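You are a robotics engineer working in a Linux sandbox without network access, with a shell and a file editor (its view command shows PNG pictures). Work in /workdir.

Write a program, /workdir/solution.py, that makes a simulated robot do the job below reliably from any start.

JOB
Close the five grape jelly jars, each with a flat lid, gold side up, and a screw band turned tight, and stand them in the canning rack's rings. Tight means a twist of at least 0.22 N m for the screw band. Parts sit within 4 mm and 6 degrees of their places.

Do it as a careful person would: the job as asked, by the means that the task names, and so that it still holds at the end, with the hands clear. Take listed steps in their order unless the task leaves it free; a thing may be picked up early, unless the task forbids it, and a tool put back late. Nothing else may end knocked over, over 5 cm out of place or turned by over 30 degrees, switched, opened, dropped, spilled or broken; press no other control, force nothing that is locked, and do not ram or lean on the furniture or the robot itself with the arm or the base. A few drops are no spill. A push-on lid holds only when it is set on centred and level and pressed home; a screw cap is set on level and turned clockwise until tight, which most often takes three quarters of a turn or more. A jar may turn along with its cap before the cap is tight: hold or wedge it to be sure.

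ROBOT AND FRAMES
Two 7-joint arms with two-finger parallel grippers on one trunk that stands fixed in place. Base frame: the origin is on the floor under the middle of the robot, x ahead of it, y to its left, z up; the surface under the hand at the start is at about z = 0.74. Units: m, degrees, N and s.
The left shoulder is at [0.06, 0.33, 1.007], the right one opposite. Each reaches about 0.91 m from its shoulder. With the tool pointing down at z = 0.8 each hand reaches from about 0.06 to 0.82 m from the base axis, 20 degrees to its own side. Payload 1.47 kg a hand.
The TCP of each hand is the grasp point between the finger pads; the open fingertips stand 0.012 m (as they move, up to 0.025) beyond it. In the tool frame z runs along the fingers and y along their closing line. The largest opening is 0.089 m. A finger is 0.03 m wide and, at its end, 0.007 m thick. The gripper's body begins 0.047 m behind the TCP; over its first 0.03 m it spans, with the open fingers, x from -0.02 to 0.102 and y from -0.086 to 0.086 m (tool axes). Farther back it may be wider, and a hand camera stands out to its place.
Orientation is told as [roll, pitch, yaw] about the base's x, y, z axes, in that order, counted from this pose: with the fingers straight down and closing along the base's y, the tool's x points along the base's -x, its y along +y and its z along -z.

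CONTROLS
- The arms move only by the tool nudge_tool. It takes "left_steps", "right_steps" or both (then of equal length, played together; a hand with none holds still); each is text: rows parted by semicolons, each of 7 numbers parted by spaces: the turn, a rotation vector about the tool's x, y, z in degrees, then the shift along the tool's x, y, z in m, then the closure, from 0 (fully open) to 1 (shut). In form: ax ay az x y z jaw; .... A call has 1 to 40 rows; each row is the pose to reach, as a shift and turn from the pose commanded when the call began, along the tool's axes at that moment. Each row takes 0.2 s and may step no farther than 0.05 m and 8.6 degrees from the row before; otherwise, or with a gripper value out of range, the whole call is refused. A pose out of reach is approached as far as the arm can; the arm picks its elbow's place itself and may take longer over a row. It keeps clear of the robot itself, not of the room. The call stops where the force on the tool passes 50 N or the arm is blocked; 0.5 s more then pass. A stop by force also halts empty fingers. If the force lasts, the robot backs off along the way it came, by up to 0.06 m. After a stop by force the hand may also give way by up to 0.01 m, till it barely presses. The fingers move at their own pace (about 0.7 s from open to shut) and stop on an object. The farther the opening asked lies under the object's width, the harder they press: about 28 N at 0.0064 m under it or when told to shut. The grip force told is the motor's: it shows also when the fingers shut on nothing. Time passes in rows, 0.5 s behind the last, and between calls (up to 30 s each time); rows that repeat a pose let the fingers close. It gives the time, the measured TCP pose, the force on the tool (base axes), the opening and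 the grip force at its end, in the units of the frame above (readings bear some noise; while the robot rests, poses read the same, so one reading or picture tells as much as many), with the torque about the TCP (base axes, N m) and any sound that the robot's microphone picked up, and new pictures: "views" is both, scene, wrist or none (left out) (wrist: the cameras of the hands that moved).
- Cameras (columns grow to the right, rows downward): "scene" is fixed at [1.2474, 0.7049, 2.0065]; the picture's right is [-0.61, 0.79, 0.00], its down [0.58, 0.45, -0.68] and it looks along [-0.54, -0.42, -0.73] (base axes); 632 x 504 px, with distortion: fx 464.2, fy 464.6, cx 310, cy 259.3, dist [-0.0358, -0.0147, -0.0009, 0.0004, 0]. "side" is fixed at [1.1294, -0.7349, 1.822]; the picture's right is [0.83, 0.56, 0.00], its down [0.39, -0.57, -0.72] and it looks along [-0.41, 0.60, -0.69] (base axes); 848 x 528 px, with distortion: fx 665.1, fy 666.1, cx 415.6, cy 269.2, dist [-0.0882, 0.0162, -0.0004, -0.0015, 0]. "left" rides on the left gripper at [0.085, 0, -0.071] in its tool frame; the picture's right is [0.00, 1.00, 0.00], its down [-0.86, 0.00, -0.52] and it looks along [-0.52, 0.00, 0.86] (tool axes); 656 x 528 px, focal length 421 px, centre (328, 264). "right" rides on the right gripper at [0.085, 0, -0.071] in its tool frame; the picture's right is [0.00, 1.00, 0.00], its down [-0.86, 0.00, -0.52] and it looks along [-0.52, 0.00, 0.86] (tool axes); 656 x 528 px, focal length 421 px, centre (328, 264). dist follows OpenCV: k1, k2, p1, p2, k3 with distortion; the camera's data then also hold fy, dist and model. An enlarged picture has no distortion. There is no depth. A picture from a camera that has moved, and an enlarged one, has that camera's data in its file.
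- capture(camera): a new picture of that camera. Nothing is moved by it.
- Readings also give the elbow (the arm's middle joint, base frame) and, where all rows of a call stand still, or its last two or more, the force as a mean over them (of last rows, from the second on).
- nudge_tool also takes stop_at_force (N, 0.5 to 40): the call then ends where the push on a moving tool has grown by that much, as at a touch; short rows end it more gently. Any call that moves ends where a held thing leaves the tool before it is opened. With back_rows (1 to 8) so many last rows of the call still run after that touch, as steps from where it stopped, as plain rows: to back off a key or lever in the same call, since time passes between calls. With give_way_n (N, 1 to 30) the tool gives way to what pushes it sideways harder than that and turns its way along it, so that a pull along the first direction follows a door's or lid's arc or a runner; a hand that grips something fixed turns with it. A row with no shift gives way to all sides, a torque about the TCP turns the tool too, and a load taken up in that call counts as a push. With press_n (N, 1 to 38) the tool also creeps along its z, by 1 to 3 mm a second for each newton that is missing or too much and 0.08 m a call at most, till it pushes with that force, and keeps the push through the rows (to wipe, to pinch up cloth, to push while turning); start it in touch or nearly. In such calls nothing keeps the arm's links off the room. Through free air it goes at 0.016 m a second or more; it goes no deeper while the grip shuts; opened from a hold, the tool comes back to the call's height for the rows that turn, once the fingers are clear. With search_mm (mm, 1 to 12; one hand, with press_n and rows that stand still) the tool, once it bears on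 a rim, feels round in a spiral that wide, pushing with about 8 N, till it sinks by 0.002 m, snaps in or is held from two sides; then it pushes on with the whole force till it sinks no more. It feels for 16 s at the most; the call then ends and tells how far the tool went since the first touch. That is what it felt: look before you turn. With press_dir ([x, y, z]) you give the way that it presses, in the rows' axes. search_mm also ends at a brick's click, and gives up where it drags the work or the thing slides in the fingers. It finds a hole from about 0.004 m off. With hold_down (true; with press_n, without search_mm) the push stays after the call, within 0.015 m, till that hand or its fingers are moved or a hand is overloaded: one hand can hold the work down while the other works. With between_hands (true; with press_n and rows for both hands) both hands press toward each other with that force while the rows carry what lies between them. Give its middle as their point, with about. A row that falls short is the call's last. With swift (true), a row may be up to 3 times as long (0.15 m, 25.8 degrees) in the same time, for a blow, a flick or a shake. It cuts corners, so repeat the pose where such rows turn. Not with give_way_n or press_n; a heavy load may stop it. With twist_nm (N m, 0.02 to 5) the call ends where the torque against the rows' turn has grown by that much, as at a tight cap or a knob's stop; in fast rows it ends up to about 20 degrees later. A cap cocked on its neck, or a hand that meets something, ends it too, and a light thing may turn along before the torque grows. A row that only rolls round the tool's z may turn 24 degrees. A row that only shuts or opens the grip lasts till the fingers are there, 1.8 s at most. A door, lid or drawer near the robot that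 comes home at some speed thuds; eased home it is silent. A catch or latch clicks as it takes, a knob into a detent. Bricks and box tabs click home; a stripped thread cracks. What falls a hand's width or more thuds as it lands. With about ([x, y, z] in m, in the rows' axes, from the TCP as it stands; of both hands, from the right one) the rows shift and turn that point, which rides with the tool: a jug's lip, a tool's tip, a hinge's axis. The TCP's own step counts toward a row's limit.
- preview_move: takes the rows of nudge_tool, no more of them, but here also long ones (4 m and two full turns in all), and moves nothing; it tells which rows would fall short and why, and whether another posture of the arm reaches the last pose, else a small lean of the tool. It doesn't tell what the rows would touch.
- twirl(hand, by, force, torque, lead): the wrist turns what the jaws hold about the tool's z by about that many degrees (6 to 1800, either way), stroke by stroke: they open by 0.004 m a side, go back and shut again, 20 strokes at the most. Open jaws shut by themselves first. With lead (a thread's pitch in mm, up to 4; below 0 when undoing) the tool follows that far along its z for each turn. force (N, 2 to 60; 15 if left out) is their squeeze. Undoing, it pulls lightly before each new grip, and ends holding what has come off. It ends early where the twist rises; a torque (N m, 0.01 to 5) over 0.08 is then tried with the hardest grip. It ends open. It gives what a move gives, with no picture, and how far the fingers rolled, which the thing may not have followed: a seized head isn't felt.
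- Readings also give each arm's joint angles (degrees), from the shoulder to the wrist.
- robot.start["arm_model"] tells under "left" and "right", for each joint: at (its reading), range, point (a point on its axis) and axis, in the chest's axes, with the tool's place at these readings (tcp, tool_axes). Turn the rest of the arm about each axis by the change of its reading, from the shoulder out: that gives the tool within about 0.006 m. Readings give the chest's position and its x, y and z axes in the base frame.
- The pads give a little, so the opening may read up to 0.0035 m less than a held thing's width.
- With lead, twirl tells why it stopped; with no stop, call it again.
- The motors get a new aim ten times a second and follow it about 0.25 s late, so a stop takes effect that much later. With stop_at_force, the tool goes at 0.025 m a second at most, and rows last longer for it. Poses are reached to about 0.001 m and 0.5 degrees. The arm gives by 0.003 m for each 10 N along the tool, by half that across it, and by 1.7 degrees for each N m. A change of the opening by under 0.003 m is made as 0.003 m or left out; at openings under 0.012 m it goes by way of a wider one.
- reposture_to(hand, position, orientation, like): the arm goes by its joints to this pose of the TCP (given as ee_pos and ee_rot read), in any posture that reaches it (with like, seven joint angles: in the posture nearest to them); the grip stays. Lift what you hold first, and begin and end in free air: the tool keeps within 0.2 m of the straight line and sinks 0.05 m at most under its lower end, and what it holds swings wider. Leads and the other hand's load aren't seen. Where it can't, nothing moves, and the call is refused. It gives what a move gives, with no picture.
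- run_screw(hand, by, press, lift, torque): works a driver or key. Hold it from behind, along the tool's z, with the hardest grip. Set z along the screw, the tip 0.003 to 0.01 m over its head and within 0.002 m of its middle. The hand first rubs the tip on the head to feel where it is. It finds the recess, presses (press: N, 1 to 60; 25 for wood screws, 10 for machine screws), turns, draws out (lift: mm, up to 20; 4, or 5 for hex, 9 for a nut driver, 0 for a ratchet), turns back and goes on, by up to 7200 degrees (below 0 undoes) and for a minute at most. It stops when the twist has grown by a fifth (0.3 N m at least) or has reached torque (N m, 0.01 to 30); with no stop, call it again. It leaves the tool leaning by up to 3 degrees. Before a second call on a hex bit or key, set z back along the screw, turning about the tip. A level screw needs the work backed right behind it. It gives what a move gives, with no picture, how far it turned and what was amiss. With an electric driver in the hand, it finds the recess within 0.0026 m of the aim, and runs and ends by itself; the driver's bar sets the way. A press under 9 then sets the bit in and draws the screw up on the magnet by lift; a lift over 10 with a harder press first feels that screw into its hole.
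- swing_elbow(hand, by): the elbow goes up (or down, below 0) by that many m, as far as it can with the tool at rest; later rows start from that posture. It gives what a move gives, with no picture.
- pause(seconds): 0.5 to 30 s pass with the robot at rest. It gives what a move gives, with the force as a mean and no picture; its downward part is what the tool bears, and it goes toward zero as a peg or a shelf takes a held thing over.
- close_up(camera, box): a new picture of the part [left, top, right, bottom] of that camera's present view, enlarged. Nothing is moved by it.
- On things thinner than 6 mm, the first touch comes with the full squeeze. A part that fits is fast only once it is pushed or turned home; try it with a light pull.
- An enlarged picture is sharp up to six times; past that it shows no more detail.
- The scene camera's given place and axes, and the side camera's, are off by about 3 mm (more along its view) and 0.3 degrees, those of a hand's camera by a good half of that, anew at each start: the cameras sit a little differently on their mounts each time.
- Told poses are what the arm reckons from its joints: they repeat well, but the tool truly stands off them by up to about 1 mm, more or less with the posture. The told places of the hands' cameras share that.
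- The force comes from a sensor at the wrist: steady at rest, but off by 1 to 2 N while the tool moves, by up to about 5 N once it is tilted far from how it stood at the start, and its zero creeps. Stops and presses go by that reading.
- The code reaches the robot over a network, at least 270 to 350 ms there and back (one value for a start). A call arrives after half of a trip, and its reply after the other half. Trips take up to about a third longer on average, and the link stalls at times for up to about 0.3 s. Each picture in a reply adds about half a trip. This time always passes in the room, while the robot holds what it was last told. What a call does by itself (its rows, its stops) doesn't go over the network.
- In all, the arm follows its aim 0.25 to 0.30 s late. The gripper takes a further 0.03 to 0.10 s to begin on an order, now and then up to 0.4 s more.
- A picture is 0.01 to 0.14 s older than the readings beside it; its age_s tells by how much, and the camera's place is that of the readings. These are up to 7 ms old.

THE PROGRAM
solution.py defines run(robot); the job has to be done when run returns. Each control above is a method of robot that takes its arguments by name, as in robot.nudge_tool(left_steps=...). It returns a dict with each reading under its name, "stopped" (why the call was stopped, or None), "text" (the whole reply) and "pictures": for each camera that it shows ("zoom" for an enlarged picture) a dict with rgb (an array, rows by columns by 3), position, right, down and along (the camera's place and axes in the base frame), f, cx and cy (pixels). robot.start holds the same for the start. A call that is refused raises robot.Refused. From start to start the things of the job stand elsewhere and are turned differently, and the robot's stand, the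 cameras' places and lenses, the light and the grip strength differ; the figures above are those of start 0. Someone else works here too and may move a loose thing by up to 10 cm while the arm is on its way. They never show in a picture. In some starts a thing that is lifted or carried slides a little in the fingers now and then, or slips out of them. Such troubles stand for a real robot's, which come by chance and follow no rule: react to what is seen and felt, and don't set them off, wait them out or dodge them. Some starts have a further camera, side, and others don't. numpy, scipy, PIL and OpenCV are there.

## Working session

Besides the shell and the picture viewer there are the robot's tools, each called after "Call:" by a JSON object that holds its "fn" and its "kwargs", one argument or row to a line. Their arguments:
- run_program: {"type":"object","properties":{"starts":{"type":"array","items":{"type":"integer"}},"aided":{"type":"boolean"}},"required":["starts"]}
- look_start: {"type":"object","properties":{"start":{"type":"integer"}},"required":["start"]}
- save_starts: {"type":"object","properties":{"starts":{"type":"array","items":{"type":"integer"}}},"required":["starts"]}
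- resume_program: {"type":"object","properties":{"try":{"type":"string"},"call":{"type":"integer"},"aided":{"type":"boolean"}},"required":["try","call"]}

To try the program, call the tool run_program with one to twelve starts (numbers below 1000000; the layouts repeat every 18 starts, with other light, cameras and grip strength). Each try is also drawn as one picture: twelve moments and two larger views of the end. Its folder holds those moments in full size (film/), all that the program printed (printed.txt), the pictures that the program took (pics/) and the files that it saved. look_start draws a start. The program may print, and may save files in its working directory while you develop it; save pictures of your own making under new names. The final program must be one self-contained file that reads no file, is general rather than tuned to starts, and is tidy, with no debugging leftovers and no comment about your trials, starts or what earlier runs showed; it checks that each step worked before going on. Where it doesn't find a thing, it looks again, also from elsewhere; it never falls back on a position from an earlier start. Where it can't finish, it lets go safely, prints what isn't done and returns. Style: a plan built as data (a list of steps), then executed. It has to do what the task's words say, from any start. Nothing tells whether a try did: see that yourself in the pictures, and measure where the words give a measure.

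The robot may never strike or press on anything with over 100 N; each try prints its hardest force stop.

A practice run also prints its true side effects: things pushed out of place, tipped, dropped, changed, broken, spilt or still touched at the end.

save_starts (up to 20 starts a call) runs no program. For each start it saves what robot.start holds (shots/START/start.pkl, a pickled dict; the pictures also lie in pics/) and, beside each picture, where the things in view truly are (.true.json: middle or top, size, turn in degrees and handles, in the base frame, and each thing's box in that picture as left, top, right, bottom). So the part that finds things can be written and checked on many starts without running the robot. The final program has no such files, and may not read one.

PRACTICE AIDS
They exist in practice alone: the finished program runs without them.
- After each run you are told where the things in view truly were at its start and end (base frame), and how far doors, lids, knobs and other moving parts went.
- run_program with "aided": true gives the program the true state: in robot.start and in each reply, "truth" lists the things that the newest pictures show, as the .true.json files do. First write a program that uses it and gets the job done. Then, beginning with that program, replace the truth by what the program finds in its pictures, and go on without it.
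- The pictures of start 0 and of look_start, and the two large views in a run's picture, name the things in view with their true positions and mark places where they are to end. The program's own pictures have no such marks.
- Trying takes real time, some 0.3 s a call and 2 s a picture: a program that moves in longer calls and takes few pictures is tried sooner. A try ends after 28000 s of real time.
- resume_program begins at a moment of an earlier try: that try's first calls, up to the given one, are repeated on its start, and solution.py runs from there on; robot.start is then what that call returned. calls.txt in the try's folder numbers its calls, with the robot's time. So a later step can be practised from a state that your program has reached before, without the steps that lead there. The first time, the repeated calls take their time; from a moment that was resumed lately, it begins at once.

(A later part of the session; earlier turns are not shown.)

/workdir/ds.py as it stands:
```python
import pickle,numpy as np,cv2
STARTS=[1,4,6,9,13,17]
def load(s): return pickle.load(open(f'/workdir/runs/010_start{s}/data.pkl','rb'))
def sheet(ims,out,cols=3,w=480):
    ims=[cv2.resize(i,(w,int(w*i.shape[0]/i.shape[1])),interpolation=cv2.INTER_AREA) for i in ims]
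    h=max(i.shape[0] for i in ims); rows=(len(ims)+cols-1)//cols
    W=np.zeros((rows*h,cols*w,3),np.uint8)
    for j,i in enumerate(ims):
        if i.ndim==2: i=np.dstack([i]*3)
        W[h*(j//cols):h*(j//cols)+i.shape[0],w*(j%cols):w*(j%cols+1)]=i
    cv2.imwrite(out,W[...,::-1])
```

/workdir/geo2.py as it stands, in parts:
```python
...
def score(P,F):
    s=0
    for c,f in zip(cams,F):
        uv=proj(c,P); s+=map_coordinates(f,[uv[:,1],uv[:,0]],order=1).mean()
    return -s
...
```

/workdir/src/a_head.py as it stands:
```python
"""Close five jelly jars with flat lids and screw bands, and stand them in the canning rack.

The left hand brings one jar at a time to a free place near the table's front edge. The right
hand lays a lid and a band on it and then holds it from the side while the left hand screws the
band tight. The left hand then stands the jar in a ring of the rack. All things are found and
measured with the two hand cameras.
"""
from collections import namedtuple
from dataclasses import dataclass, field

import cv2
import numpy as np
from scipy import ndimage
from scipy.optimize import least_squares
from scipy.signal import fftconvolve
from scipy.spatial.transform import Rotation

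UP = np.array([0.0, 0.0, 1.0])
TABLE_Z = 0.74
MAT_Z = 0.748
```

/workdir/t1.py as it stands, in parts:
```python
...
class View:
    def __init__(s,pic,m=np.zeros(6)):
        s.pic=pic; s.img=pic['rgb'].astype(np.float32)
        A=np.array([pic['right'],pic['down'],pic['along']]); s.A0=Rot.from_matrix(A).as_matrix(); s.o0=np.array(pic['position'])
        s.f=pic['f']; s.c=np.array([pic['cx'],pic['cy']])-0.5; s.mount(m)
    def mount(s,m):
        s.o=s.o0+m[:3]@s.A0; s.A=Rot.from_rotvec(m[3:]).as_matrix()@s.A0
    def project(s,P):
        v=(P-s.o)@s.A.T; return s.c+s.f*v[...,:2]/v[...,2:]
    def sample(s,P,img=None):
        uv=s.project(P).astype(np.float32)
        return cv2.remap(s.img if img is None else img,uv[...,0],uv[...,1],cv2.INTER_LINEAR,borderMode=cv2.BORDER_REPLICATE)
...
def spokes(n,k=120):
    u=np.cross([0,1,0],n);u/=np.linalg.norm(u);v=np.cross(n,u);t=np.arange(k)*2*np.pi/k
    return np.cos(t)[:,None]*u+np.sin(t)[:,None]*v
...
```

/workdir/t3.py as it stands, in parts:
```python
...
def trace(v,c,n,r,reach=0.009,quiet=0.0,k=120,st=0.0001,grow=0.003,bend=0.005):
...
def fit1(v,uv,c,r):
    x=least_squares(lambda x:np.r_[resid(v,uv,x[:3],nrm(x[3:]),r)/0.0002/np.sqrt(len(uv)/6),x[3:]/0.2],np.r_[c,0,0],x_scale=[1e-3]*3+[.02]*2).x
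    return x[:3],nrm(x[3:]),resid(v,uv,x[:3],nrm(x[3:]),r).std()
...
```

View /workdir/v/jar.png

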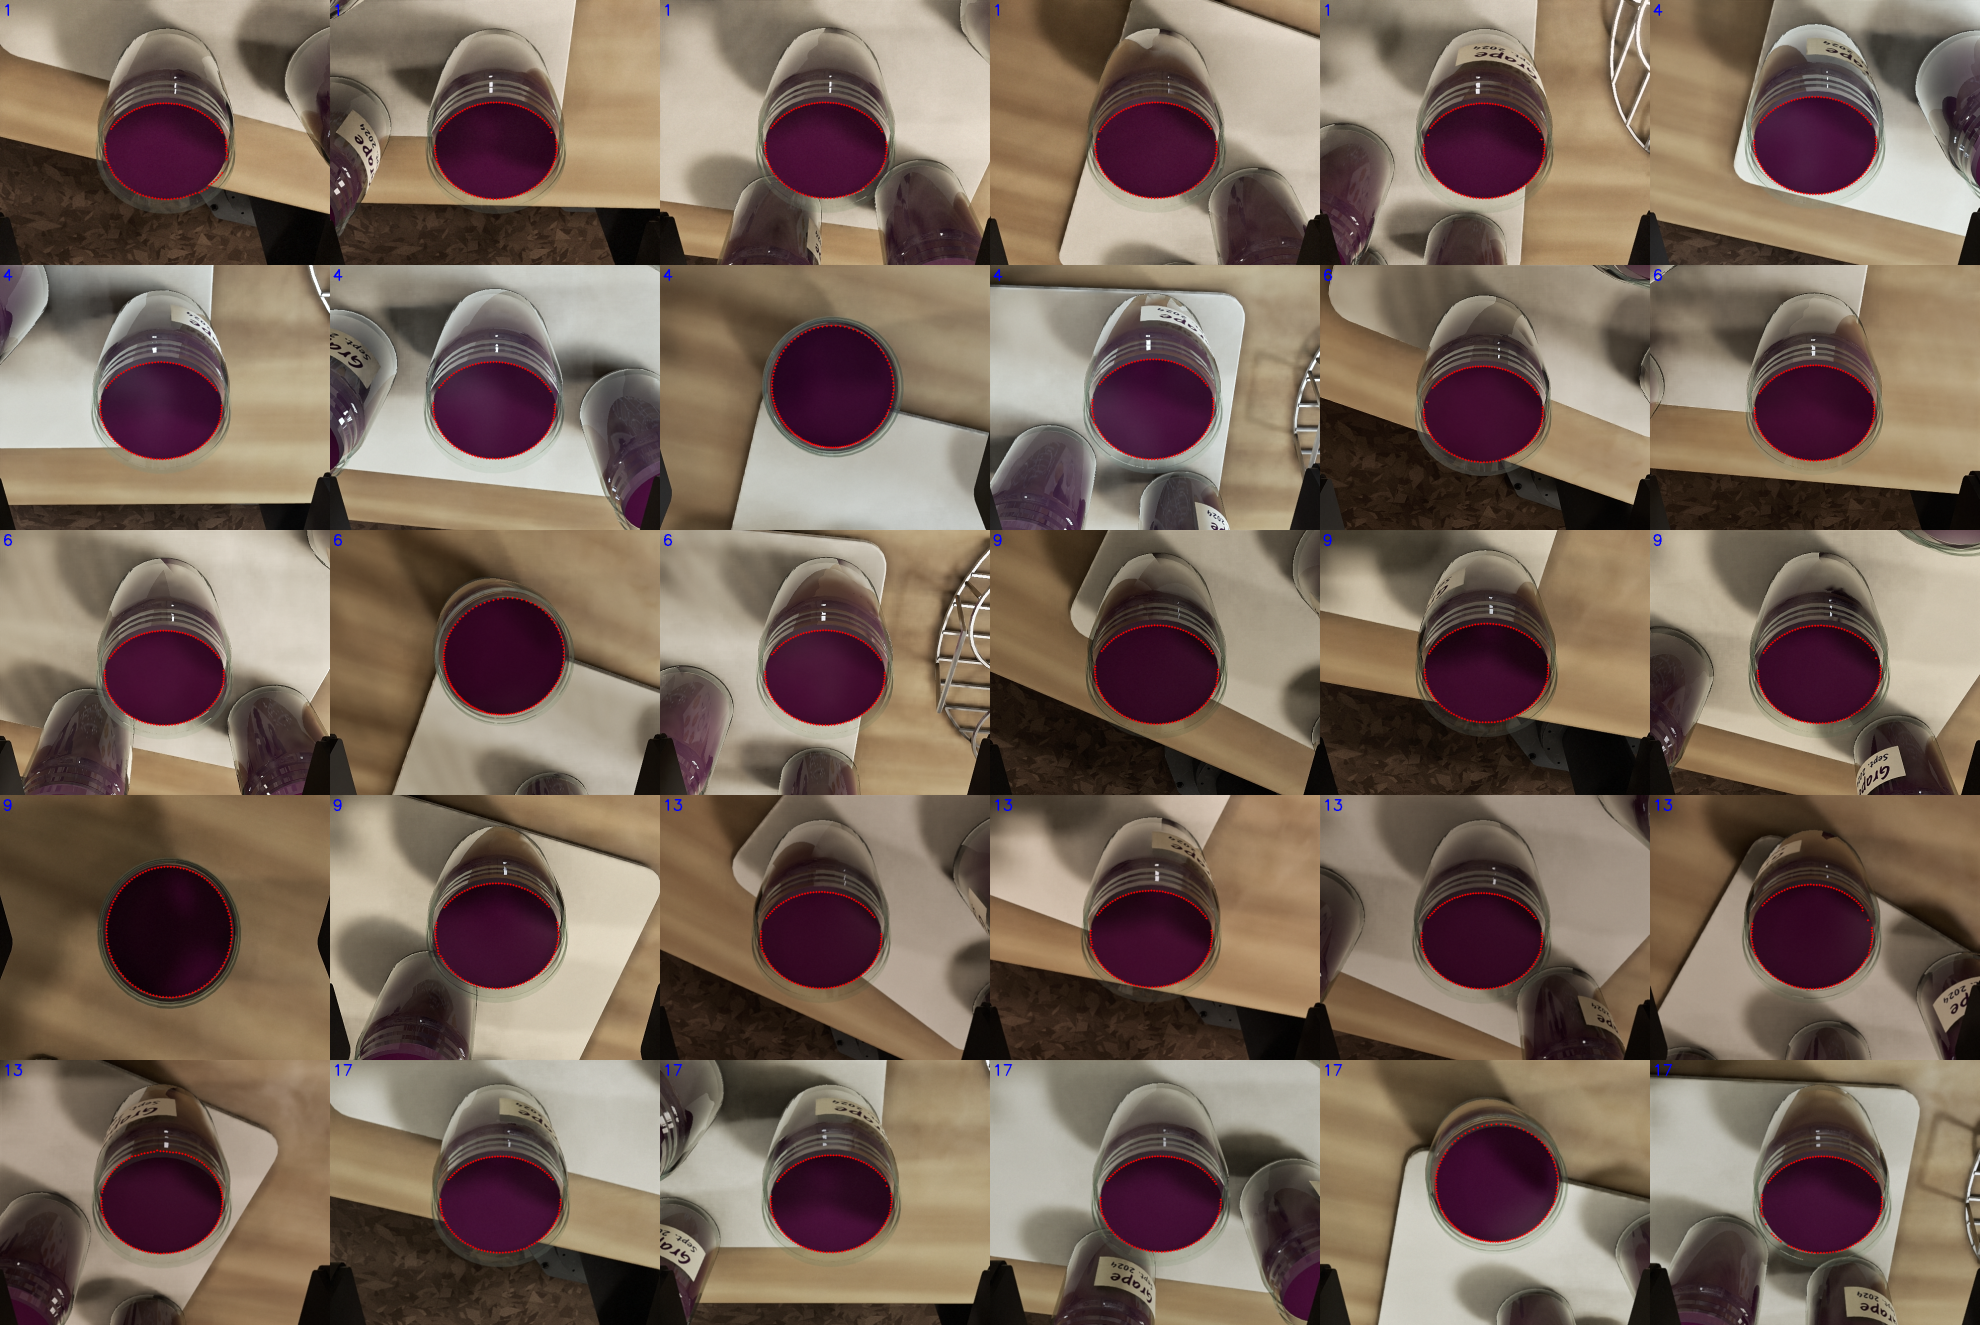

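View /workdir/v/band.png

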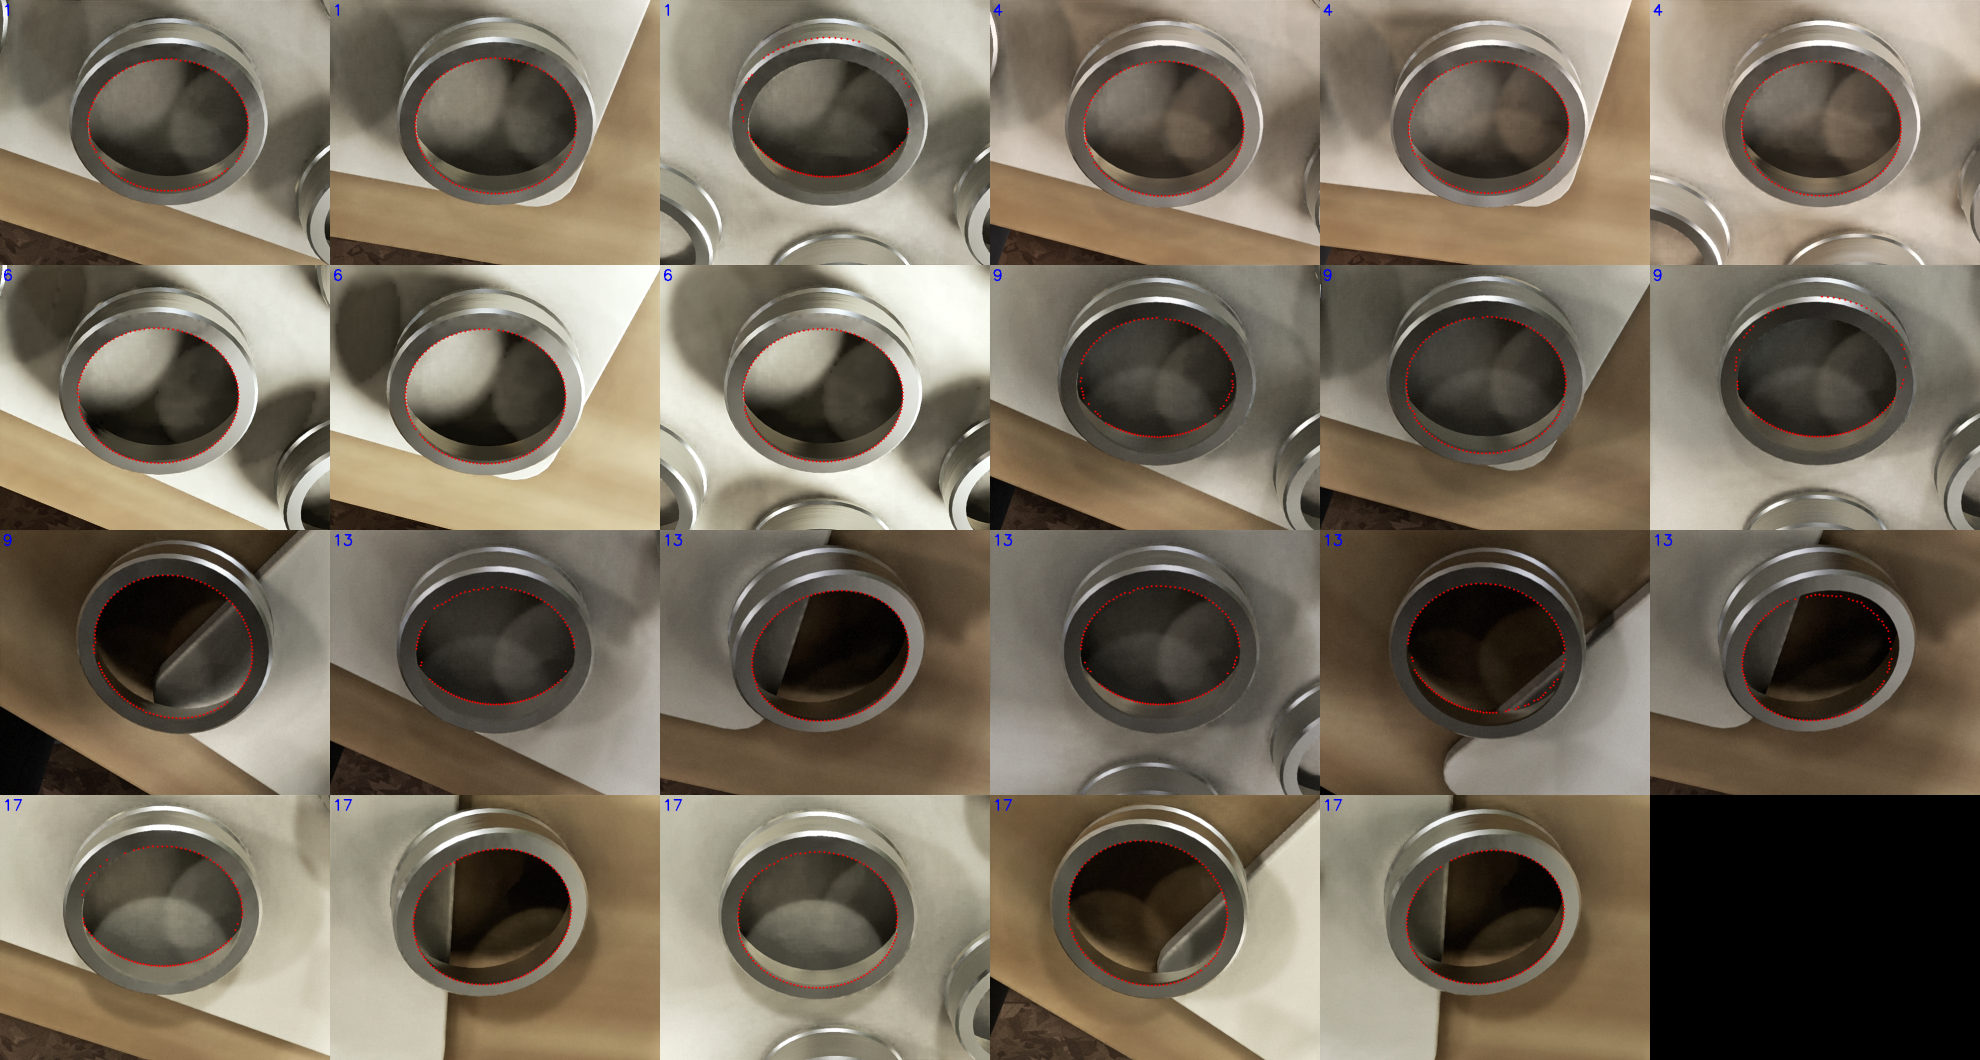

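```bash
cd /workdir && cat > t4.py <<'E'
from t3 import *
def thin(img):
    I=cv2.GaussianBlur(np.sqrt(img+10),(0,0),1.3)
    gx=cv2.Sobel(I,-1,1,0)/8; gy=cv2.Sobel(I,-1,0,1)/8
    t=(gx*gx-gy*gy).sum(2)+2j*(gx*gy).sum(2); G=np.sqrt(abs(t)); d=np.sqrt(t)/(G+1e-9)
    y,x=np.indices(G.shape,np.float32); dx,dy=d.real.astype(np.float32),d.imag.astype(np.float32)
    keep=(G>=cv2.remap(G,x+dx,y+dy,1))&(G>=cv2.remap(G,x-dx,y-dy,1))
    return keep*d*d*G**2/(G**2+0.06**2)
def accum(v,c,n,rs,zs):
    T=thin(v.img); T=cv2.GaussianBlur(np.dstack([T.real,T.imag]).astype(np.float32),(0,0),1.0)*2.5
    S=spokes(n,72); tc=v.o-c; tc-=n*(tc@n); tc/=np.linalg.norm(tc); cs=S@tc
    out=np.zeros((2,len(zs),len(rs)))
    for i,z in enumerate(zs):
        P=c+n*z+S[:,None]*rs[None,:,None]; t=v.project(P+1e-4*np.cross(n,S)[:,None])-v.project(P); t=t[...,0]+1j*t[...,1]; t=-(t/abs(t))**2
        e=v.sample(P,T); e=e[...,0]*t.real+e[...,1]*t.imag
        out[0,i]=e[cs>0].mean(0); out[1,i]=e[cs<0].mean(0)
    return out
if __name__=='__main__':
    M=pickle.load(open('mounts.pkl','rb'))
    rs=np.arange(0.022,0.036,0.0001); zs=np.arange(0.004,-0.022,-0.0001)
    A=0;k=0
    for s in STARTS:
        for p in load(s)['pics']:
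            if p['tag']=='band' and p['thing']['tilt']==0:
                v=View(p['pic'],M[s,p['hand']]); c0=np.array(p['thing']['centre'])+[0,0,.008]
                uv,sup=trace(v,c0,Z,0.0253); c,n,e=fit1(v,uv,c0,0.0253)
                if sup>0.97 and n[2]>np.cos(np.radians(.5)): A=A+accum(v,c,n,rs,zs);k+=1
    A/=k; print(k)
    def peaks(A,zs,th=.3):
        for side in(0,1):
            a=A[side]; mx=(a==ndi.maximum_filter(a,(9,7)))&(a>th)
            print('near' if side==0 else 'far',[(round(rs[j]*1e3,1),round(zs[i]*1e3,1),round(a[i,j],2)) for i,j in zip(*np.nonzero(mx))])
    peaks(A,zs)
    B=0;k=0
    for s in (1,4,6,13):
        for p in load(s)['pics']:
            if p['tag']=='jar' and p['thing']['tilt']==0:
                v=View(p['pic'],M[s,p['hand']]); c0=np.array(p['thing']['centre'])+[0,0,.048]
                if s in(1,4): 
                    b=accum(v,c0,Z,rs,zs)
                    if k<3: peaks(b,zs,.4)
                    B=B+b;k+=1
    B/=k; peaks(B,zs,.15)
    sheet([(np.clip(x/x.max(),0,1)*255).astype(np.uint8) for x in(*A,*B)],'v/a.png',4,420)
E
python3 t4.py
```

```text
7
near [(30.3, 0.1, 0.81), (25.3, 0.0, 0.87), (31.5, -0.8, 0.87), (30.8, -2.9, 0.52), (31.9, -5.4, 0.38), (34.1, -5.6, 0.3), (31.8, -12.3, 0.7), (32.4, -14.6, 0.71), (32.0, -20.4, 0.35), (31.5, -21.7, 0.35)]
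far [(30.3, 0.2, 0.74), (25.4, -0.1, 0.91), (31.7, -1.5, 0.82), (26.0, -2.5, 0.64), (32.2, -10.1, 0.3), (33.8, -12.0, 0.3), (30.9, -17.0, 0.68)]
near [(29.6, 1.0, 0.44), (25.6, 0.8, 0.76), (27.4, -0.4, 0.75), (30.3, -2.7, 0.42), (26.0, -3.8, 0.54), (27.6, -3.9, 0.79), (25.5, -5.0, 0.6), (29.0, -6.0, 0.6), (26.7, -6.4, 0.66), (27.5, -7.1, 0.81), (27.3, -7.6, 0.81), (28.2, -8.1, 0.68), (27.8, -9.1, 0.7), (28.8, -9.4, 0.62), (25.3, -9.5, 0.52), (25.9, -11.1, 0.58), (27.0, -11.5, 0.73), (27.7, -12.3, 0.84), (27.4, -13.3, 0.81), (27.8, -16.1, 0.8), (25.1, -16.2, 0.56), (25.9, -17.2, 0.59), (25.5, -18.1, 0.59), (26.9, -18.6, 0.66), (30.6, -21.3, 0.59), (25.7, -21.6, 0.61)]
far [(25.2, 1.0, 0.42), (27.5, 0.8, 0.71), (25.7, -0.1, 0.41), (25.9, -0.7, 0.41), (25.0, -6.2, 0.9), (28.1, -10.2, 0.67), (29.3, -11.8, 0.67)]
near [(26.2, 2.7, 0.64), (28.1, 1.8, 0.58), (29.7, 1.7, 0.44), (25.6, 1.1, 0.66), (27.5, 0.3, 0.64), (25.2, 0.1, 0.65), (27.3, -0.2, 0.64), (27.0, -1.0, 0.66), (24.7, -1.1, 0.61), (29.2, -2.2, 0.43), (27.9, -2.8, 0.74), (26.2, -3.1, 0.63), (27.5, -3.8, 0.7), (25.8, -4.2, 0.62), (27.2, -4.6, 0.68), (28.1, -5.2, 0.71), (26.8, -5.8, 0.62), (27.5, -6.7, 0.7), (28.6, -6.8, 0.68), (28.2, -7.8, 0.65), (26.9, -8.3, 0.68), (27.7, -9.2, 0.69), (25.1, -9.8, 0.53), (26.2, -10.3, 0.56), (27.2, -10.6, 0.71), (28.1, -10.9, 0.69), (24.4, -11.5, 0.47), (26.7, -11.9, 0.68), (29.1, -11.9, 0.52), (25.4, -12.1, 0.55), (27.4, -12.7, 0.71), (23.7, -13.3, 0.43), (26.2, -13.3, 0.64), (26.8, -14.5, 0.69), (27.8, -15.5, 0.73), (24.9, -16.5, 0.55), (23.5, -16.8, 0.43), (22.9, -18.2, 0.41), (24.9, -19.4, 0.56), (26.5, -19.5, 0.62), (23.4, -20.2, 0.47), (24.4, -20.9, 0.51), (28.5, -21.1, 0.4), (25.7, -21.7, 0.57), (24.0, -21.8, 0.5), (30.4, -21.8, 0.57), (22.7, -21.9, 0.43), (29.1, -21.9, 0.43)]
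far [(22.7, 3.6, 0.41), (25.6, 3.2, 0.58), (26.9, 1.7, 0.64), (27.8, 0.5, 0.6), (26.0, -0.1, 0.63), (28.5, -4.4, 0.7), (26.2, -6.0, 0.43), (25.6, -7.0, 0.78), (30.4, -7.2, 0.56), (27.5, -9.5, 0.69), (32.0, -9.8, 0.51), (28.9, -11.2, 0.7), (30.2, -12.9, 0.68), (32.1, -15.3, 0.53), (33.5, -17.2, 0.45)]
near [(26.9, 4.0, 0.53), (26.3, 2.5, 0.59), (28.3, 1.8, 0.55), (27.4, 0.0, 0.58), (24.7, -0.9, 0.52), (27.0, -1.1, 0.58), (28.4, -1.8, 0.63), (29.3, -2.3, 0.43), (27.6, -3.6, 0.56), (25.7, -4.2, 0.53), (27.0, -5.2, 0.58), (28.1, -5.5, 0.61), (24.9, -6.2, 0.51), (28.7, -6.7, 0.6), (29.4, -7.6, 0.46), (25.8, -8.0, 0.49), (26.9, -8.2, 0.64), (28.2, -8.3, 0.58), (27.6, -9.4, 0.62), (24.9, -10.1, 0.45), (26.2, -10.1, 0.59), (27.0, -11.0, 0.67), (28.1, -11.2, 0.56), (26.8, -11.6, 0.67), (28.5, -14.0, 0.53), (26.9, -14.1, 0.69), (25.7, -14.3, 0.59), (25.5, -14.8, 0.59), (28.1, -15.2, 0.53), (24.9, -16.6, 0.52), (27.1, -17.6, 0.68), (25.4, -18.1, 0.58), (26.7, -18.9, 0.65), (30.9, -19.9, 0.52), (24.6, -20.5, 0.52), (25.9, -20.8, 0.6), (30.3, -21.8, 0.55)]
far [(25.0, 0.9, 0.4), (26.8, -1.5, 0.41), (28.4, -3.9, 0.41), (24.3, -5.4, 0.6), (26.2, -7.7, 0.73), (27.4, -9.2, 0.66), (29.1, -11.6, 0.61)]
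near [(32.5, 3.4, 0.25), (31.9, 3.3, 0.25), (30.5, 3.1, 0.32), (26.4, 2.7, 0.38), (31.7, 1.6, 0.28), (25.5, 0.7, 0.37), (30.4, 0.0, 0.3), (27.2, -0.4, 0.48), (28.0, -3.2, 0.56), (30.8, -3.4, 0.3), (25.7, -4.1, 0.48), (31.6, -5.7, 0.25), (33.1, -6.7, 0.16), (27.4, -7.0, 0.5), (28.3, -7.1, 0.55), (26.2, -7.6, 0.47), (32.3, -8.7, 0.18), (27.5, -9.3, 0.58), (26.2, -10.2, 0.43), (33.5, -10.4, 0.18), (22.7, -11.3, 0.23), (24.4, -11.7, 0.32), (25.4, -11.9, 0.42), (27.6, -12.1, 0.59), (32.9, -13.6, 0.2), (27.7, -14.4, 0.54), (28.0, -15.8, 0.59), (29.5, -15.9, 0.36), (31.7, -17.4, 0.29), (28.6, -18.3, 0.41), (26.8, -19.1, 0.57), (25.2, -20.1, 0.47), (28.0, -20.2, 0.42), (23.5, -20.3, 0.31), (32.9, -20.6, 0.19), (30.4, -21.8, 0.42), (27.4, -21.9, 0.4), (29.2, -21.9, 0.29)]
far [(25.2, 3.5, 0.36), (25.9, 2.7, 0.36), (22.1, 2.3, 0.26), (24.7, 1.9, 0.4), (23.3, 0.9, 0.26), (26.1, 0.1, 0.42), (23.3, -0.9, 0.22), (26.9, -2.6, 0.37), (31.2, -3.7, 0.17), (22.0, -4.7, 0.19), (28.0, -5.0, 0.41), (28.9, -7.5, 0.39), (26.4, -8.1, 0.55), (26.8, -11.1, 0.43), (29.0, -11.6, 0.48), (34.6, -12.9, 0.17), (29.5, -14.6, 0.46), (31.6, -17.0, 0.41), (33.6, -19.7, 0.34), (35.9, -20.1, 0.28)]
```

View /workdir/v/a.png

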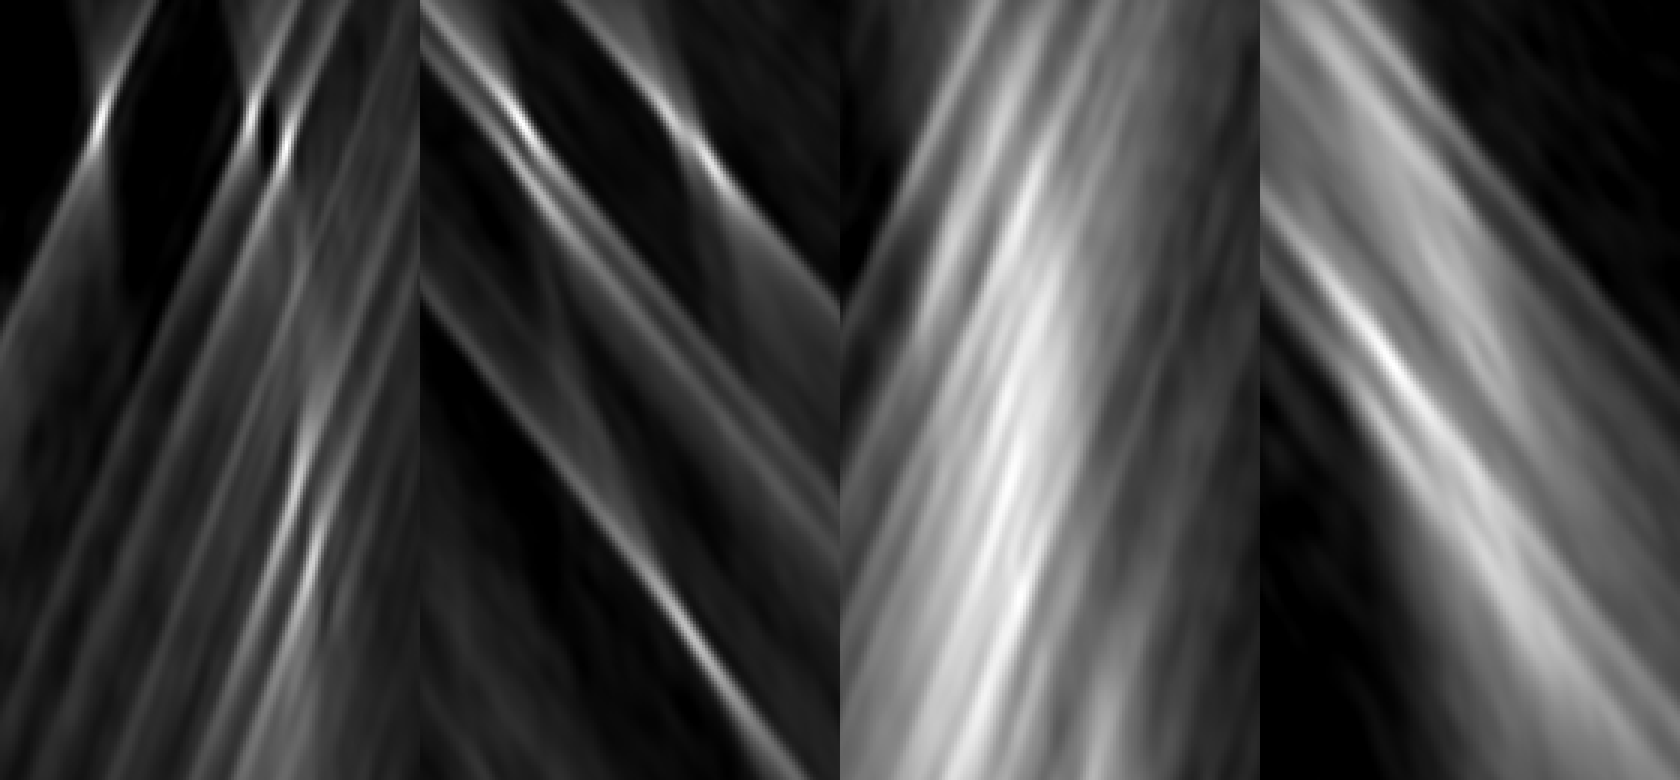

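```bash
cd /workdir && cat > src/b_vision.py <<'E'


# ---------------------------------------------------------------------------------- geometry

def unit(vector):
    return vector / np.linalg.norm(vector, axis=-1, keepdims=True)


def toward(heading):
    """Level unit vector for a heading in degrees."""
    angle = np.radians(heading)
    return np.stack([np.cos(angle), np.sin(angle), np.zeros_like(angle)], axis=-1)


def heading_of(vector):
    return np.degrees(np.arctan2(vector[1], vector[0]))


def angle_between(a, b):
    return np.degrees(np.arccos(np.clip(unit(a) @ unit(b), -1, 1)))


def apart(a, b):
    """Distance between points as seen from above."""
    return np.linalg.norm((np.asarray(a) - b)[..., :2], axis=-1)


def at_height(point, z):
    return np.array([point[0], point[1], z])


def swing(start, end):
    """The shortest rotation that turns one direction into another."""
    axis = np.cross(start, end)
    angle = np.radians(angle_between(start, end))
    return Rotation.from_rotvec(axis / (np.linalg.norm(axis) + 1e-12) * angle).as_matrix()


def tool_axes(heading, tilt=0.0):
    """Tool pointing down, its camera on the side of the heading, its tips leaning that way."""
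    lean = Rotation.from_euler('ZY', [heading, -tilt], degrees=True)
    return lean.as_matrix() @ np.diag([1.0, -1.0, -1.0])


# ------------------------------------------------------------------------------------ vision

def tones(rgb):
    """Colours on a scale that makes edges in shade as strong as edges in light."""
    return np.sqrt(rgb + 10)


def purple(rgb):
    red, green, blue = np.moveaxis(rgb, -1, 0)
    return (np.minimum(red, 1.5 * blue) - green) / (red + green + blue + 30)


def gold(rgb):
    red, green, blue = np.moveaxis(rgb, -1, 0)
    return (green - blue) / (red + green + blue + 30)


def jelly_tones(rgb):
    return 25 * purple(rgb)[..., None]


def edge_field(image, faint):
    """Thin edges as complex numbers: strength from 0 to 1, and twice the normal's angle."""
    image = ndimage.gaussian_filter(image, (1.2, 1.2, 0))
    dy, dx = np.gradient(image, axis=(0, 1))
    tensor = ((dx + 1j * dy) ** 2).sum(axis=2)
    slope = np.sqrt(np.abs(tensor))
    normal = np.sqrt(tensor) / (slope + 1e-9)
    y, x = np.indices(slope.shape, np.float32)
    crest = np.ones(slope.shape, bool)
    for side in (normal, -normal):
        crest &= slope >= cv2.remap(slope, x + side.real, y + side.imag, cv2.INTER_LINEAR)
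    return crest * normal ** 2 * slope ** 2 / (slope ** 2 + faint ** 2)


def spread(edges, sigma):
    """Widens thin edges, keeping their height; two channels for the two parts of each number."""
    parts = np.dstack([edges.real, edges.imag]).astype(np.float32)
    return cv2.GaussianBlur(parts, (0, 0), sigma) * np.float32(sigma * np.sqrt(2 * np.pi))


class View:
    """A picture from a hand's camera, with that camera's mounting error taken out."""

    def __init__(self, picture, mount):
        self.rgb = picture['rgb'].astype(np.float32)
        told = np.array([picture['right'], picture['down'], picture['along']])
        self.told_axes = Rotation.from_matrix(told).as_matrix()
        self.origin = np.array(picture['position']) + mount[:3] @ self.told_axes
        self.axes = Rotation.from_rotvec(mount[3:]).as_matrix() @ self.told_axes
        self.focal = picture['f']
        self.middle = np.array([picture['cx'], picture['cy']]) - 0.5

    def project(self, points):
        local = (points - self.origin) @ self.axes.T
        return self.middle + self.focal * local[..., :2] / np.maximum(local[..., 2:], 0.01)

    def shows(self, points):
        pixels = self.project(points)
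        return np.all((pixels >= 0) & (pixels <= np.array(self.rgb.shape[1::-1]) - 1), axis=-1)

    def sample(self, image, points, border=cv2.BORDER_CONSTANT):
        pixels = self.project(points).astype(np.float32)
        return cv2.remap(image, pixels, None, cv2.INTER_LINEAR, borderMode=border)

    def pixels_per_metre(self, point):
        return self.focal / ((point - self.origin) @ self.axes[2])


@dataclass(frozen=True)
class Shape:
    """A round part as circles (radius, height over its top, where each can be seen)."""
    circles: tuple
    radius: float
    height: float
    channels: object = tones

    def outline(self, eye):
        """Points and tangents of the edges that show from the eye, all in the part's frame."""
        spokes = toward(np.arange(0, 360, 6.0))
        points, tangents = [], []
        for radius, height, seen in self.circles:
            ring = radius * spokes + height * UP
            sight = eye - ring
            if seen == 'top':
                keep = np.ones(len(ring), bool)
            elif seen == 'wall':
                keep = (sight * spokes).sum(axis=1) > 0
            else:
                window_radius, window_height = seen
                crossing = ring + sight * (window_height - height) / sight[:, 2:]
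                keep = apart(crossing, 0) < window_radius
            points.append(ring[keep])
            tangents.append(np.cross(UP, spokes[keep]))
        return np.concatenate(points), np.concatenate(tangents)


FLANGE = (0.0253, 0.0)
JELLY = (0.0250, -0.0064)
MOUTH = (0.0253, 0.0)
BAND_EDGES = ((*FLANGE, 'top'), (0.0303, 0.0, 'top'), (0.0315, -0.0011, 'top'))
BAND_WALL = ((0.0317, -0.0127, 'wall'), (0.0324, -0.0146, 'wall'))
JAR = Shape(((*JELLY, MOUTH), (*MOUTH, JELLY)), 0.032, 0.096, jelly_tones)
LID = Shape(((0.030, -0.002, 'top'),), 0.030, 0.004)
BAND = Shape(BAND_EDGES + BAND_WALL + ((0.0309, -0.017, FLANGE),), 0.033, 0.0175)

Fit = namedtuple('Fit', 'top axis score')


class Evidence:
    """Tells how well outlines lie on the edges of a view, coarsely and finely."""

    def __init__(self, view, channels, near, widths):
        self.view = view
        edges = edge_field(channels(view.rgb), faint=0.06)
        scale = view.pixels_per_metre(near)
        self.maps = [spread(edges, max(width * scale, 0.9)) for width in widths]

    def directions(self, points, tangents):
        along = self.view.project(points + 1e-4 * tangents) - self.view.project(points)
        normal = -(unit(along) @ [1, 1j]) ** 2
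        return np.stack([normal.real, normal.imag], axis=-1)

    def rate(self, level, outlines, directions):
        match = (self.view.sample(self.maps[level], outlines) * directions).sum(axis=-1)
        return np.tanh(1.5 * match).mean(axis=-1)


def evolve(rate, crowd, rounds, rng):
    """Differential evolution; gives the crowd and its ratings, the best first."""
    ratings = rate(crowd)
    for _ in range(rounds):
        a, b = rng.integers(len(crowd), size=(2, len(crowd)))
        leaders = rng.choice(np.argsort(-ratings)[:len(crowd) // 5], len(crowd))
        stride = rng.uniform(0.1, 0.7, (len(crowd), 1))
        trials = crowd + stride * (crowd[leaders] - crowd + crowd[a] - crowd[b])
        tried = rate(trials)
        crowd = np.where((tried > ratings)[:, None], trials, crowd)
        ratings = np.maximum(tried, ratings)
    order = np.argsort(-ratings)
    return crowd[order], ratings[order]


def fit_part(view, shape, top, axis=UP, play=(0.008, 0.008, 0.008), lean=17.0):
    """The place of a round part's top and its axis, searched for near a guess."""
    rng = np.random.default_rng(0)
    evidence = Evidence(view, shape.channels, top, (0.0009, 0.0004, 0.0002))
    frame = swing(UP, axis)
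    limits = np.array([*play, np.radians(lean), np.radians(lean)]) + 1e-9

    def poses(crowd):
        turn = Rotation.from_rotvec(np.c_[crowd[:, 3:], np.zeros(len(crowd))])
        return top + crowd[:, :3] @ frame.T, frame @ turn.as_matrix()

    crowd = rng.uniform(-1, 1, (3000, 5)) * limits
    best = np.zeros((1, 5))
    for level, size in enumerate((200, 120, 60)):
        (centre,), (turn,) = poses(best)
        points, tangents = shape.outline((view.origin - centre) @ turn)
        directions = evidence.directions(centre + points @ turn.T, tangents @ turn.T)

        def rate(crowd):
            centres, turns = poses(crowd)
            outlines = centres[:, None] + points @ turns.transpose(0, 2, 1)
            excess = np.maximum(np.abs(crowd) / limits - 1, 0).sum(axis=1)
            return evidence.rate(level, outlines, directions) - excess

        if level:
            jitter = rng.normal(size=(1000, 5)) * np.minimum(limits, [5e-4, 5e-4, 1e-3, .03, .03])
            crowd = np.r_[crowd, rng.choice(crowd, 1000) + jitter / level]
        crowd, ratings = evolve(rate, crowd[np.argsort(-rate(crowd))[:size]], 22, rng)
        best = crowd[:1]
    (centre,), (turn,) = poses(best)
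    return Fit(centre, turn[:, 2], ratings[0])
E
cat > vt.py <<'E'
import sys,time,pickle
exec(open('/workdir/src/a_head.py').read()+open('/workdir/src/b_vision.py').read())
from ds import *
np.set_printoptions(legacy='1.25',suppress=True,linewidth=200)
def drawfit(v,shape,f,txt=''):
    im=v.rgb.astype(np.uint8).copy(); T=swing(UP,f.axis); P,_=shape.outline((v.origin-f.top)@T)
    for p in v.project(f.top+P@T.T): cv2.circle(im,tuple(np.rint(p*16).astype(int)),24,(255,0,0),-1,cv2.LINE_AA,4)
    cv2.putText(im,txt,(5,30),0,1,(0,0,255),2); return im
SH={'jar':JAR,'band':BAND,'lid':LID}
E
cat > t5.py <<'E'
from vt import *
M=pickle.load(open('mounts.pkl','rb')); rng=np.random.default_rng(1)
for tag in sys.argv[1:]:
    sh=SH[tag]; ims=[]
    for s in STARTS:
        for p in load(s)['pics']:
            if p['tag']==tag:
                v=View(p['pic'],M[s,p['hand']]); c0=np.array(p['thing']['centre']); g=c0+UP*sh.height/2+rng.uniform(-.003,.003,3)
                if tag=='jar' and p['thing']['tilt']: g+=[.009,0,0]
                t=time.time(); f=fit_part(v,sh,g); t=time.time()-t
                print(tag,s,((f.top-f.axis*sh.height/2-c0)*1e3).round(1),'tilt',angle_between(f.axis,UP).round(1),p['thing']['tilt'],'score',f.score.round(2),'t',round(t,2))
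                ims.append(drawfit(v,sh,f,str(s)))
    sheet(ims,f'v/{tag}.png',6,330)
E
python3 t5.py band jar
```

```text
band 1 [ 1.3 -0.4 -0.3] tilt 0.4 0 score 0.85 t 0.38
band 1 [ 1.3 -0.7 -0. ] tilt 0.2 0 score 0.85 t 0.31
band 1 [ 1.1 -0.3 -0.5] tilt 0.1 0 score 0.84 t 0.31
band 4 [ 0.1  0.4 -1.2] tilt 0.1 0 score 0.85 t 0.32
band 4 [-0.1  0.5 -1.2] tilt 0.2 0 score 0.86 t 0.33
band 4 [-0.5  0.8 -1.2] tilt 0.1 0 score 0.85 t 0.32
band 6 [ 1.3  0.8 -0.4] tilt 0.3 0 score 0.87 t 0.35
band 6 [ 1.5  0.7 -0. ] tilt 0.2 0 score 0.85 t 0.34
band 6 [1.2 0.8 0.2] tilt 0.1 0 score 0.86 t 0.32
band 9 [1.5 1.1 2.4] tilt 0.3 0 score 0.84 t 0.35
band 9 [1.7 0.9 2.3] tilt 0.2 0 score 0.83 t 0.32
band 9 [1.4 0.9 1.9] tilt 0.3 0 score 0.82 t 0.31
band 9 [1.4 1.  2.4] tilt 11.1 11 score 0.82 t 0.28
band 13 [ 0.6 -0.4 -1.3] tilt 0.4 0 score 0.78 t 0.31
band 13 [ 1.  -0.6 -0.6] tilt 11.3 11 score 0.85 t 0.32
band 13 [ 1.1 -0.3 -0.7] tilt 0.1 0 score 0.78 t 0.29
band 13 [ 0.9 -0.6 -0.2] tilt 7.8 8 score 0.84 t 0.28
band 13 [ 1.1 -0.5 -0.6] tilt 11.3 11 score 0.86 t 0.27
band 17 [-1.   0.7 -3.5] tilt 0.3 0 score 0.82 t 0.29
band 17 [-0.6  1.3 -3.5] tilt 10.4 10 score 0.83 t 0.29
band 17 [-0.6  1.1 -3.1] tilt 0.4 0 score 0.84 t 0.3
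band 17 [-1.2  0.8 -3.4] tilt 8.7 9 score 0.84 t 0.29
band 17 [-0.4  1.5 -3.3] tilt 10.3 10 score 0.83 t 0.28
jar 1 [0.1 0.  7.1] tilt 11.7 0 score 0.7 t 0.09
jar 1 [-1.1 -0.2  5.9] tilt 12.2 0 score 0.73 t 0.09
jar 1 [-1.2 -0.7  0.6] tilt 3.8 0 score 0.77 t 0.09
jar 1 [ 1.7 -1.7  3. ] tilt 4.8 0 score 0.71 t 0.09
jar 1 [ 0.2 -2.5  2.2] tilt 5.5 0 score 0.71 t 0.09
jar 4 [-1.8  0.4  2.1] tilt 10.3 0 score 0.69 t 0.09
jar 4 [0.8 0.4 0.7] tilt 4.0 0 score 0.73 t 0.09
jar 4 [-1.1  2.   2.2] tilt 9.9 0 score 0.67 t 0.09
jar 4 [7.9 1.6 7.7] tilt 5.2 13 score 0.79 t 0.09
jar 4 [-2.2  0.1  0.6] tilt 9.4 0 score 0.69 t 0.09
jar 6 [-3.7  0.7  5.1] tilt 14.3 0 score 0.7 t 0.09
jar 6 [-0.9 -0.9  3.6] tilt 9.3 0 score 0.7 t 0.09
jar 6 [2.3 0.1 5.1] tilt 5.8 0 score 0.72 t 0.09
jar 6 [ 4.1 -7.6  9.6] tilt 23.2 15 score 0.73 t 0.09
jar 6 [2.  1.2 3.4] tilt 4.8 0 score 0.75 t 0.09
jar 9 [ 1.4 -0.6  5.2] tilt 8.7 0 score 0.71 t 0.09
jar 9 [0.5 0.1 3.9] tilt 8.0 0 score 0.74 t 0.09
jar 9 [ 1.4 -0.7  5.2] tilt 8.9 0 score 0.72 t 0.09
jar 9 [ 2.7 -7.4  8. ] tilt 10.7 0 score 0.81 t 0.09
jar 9 [ 3.4 -2.4  6.4] tilt 6.1 0 score 0.69 t 0.09
jar 13 [3.2 0.3 5. ] tilt 6.1 0 score 0.69 t 0.09
jar 13 [1.  2.1 6.1] tilt 9.4 0 score 0.72 t 0.1
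jar 13 [1.  0.2 5.8] tilt 7.7 0 score 0.69 t 0.09
jar 13 [-0.8  0.7  1.6] tilt 4.4 0 score 0.73 t 0.1
jar 13 [1.6 1.3 1.1] tilt 0.7 0 score 0.85 t 0.1
jar 17 [-0.5  1.7  5.1] tilt 9.4 0 score 0.66 t 0.1
jar 17 [ 1.1 -0.4  6.5] tilt 9.3 0 score 0.67 t 0.1
jar 17 [ 1.1 -0.5  6.7] tilt 9.8 0 score 0.67 t 0.1
jar 17 [5.  2.1 8.4] tilt 14.5 12 score 0.67 t 0.1
jar 17 [-0.3  0.3  1.8] tilt 4.9 0 score 0.75 t 0.1
```

```bash
cd /workdir && cat > t6.py <<'E'
from vt import *
ims=[]
for s,k in((1,0),(6,3),(9,3),(13,4)):
    p=[p for p in load(s)['pics'] if p['tag']=='jar'][k]
    rgb=p['pic']['rgb'][80:460,160:500].astype(np.float32)
    ims+=[(255*(rgb/255)**.6).astype(np.uint8),np.clip(purple(rgb)*500+60,0,255).astype(np.uint8),(abs(edge_field(tones(rgb),.06))*255).astype(np.uint8)]
sheet([ims[i] for i in (0,3,6,9,1,4,7,10,2,5,8,11)],'v/a.png',4,480)
E
python3 t6.py
```

```text
(no output)
```

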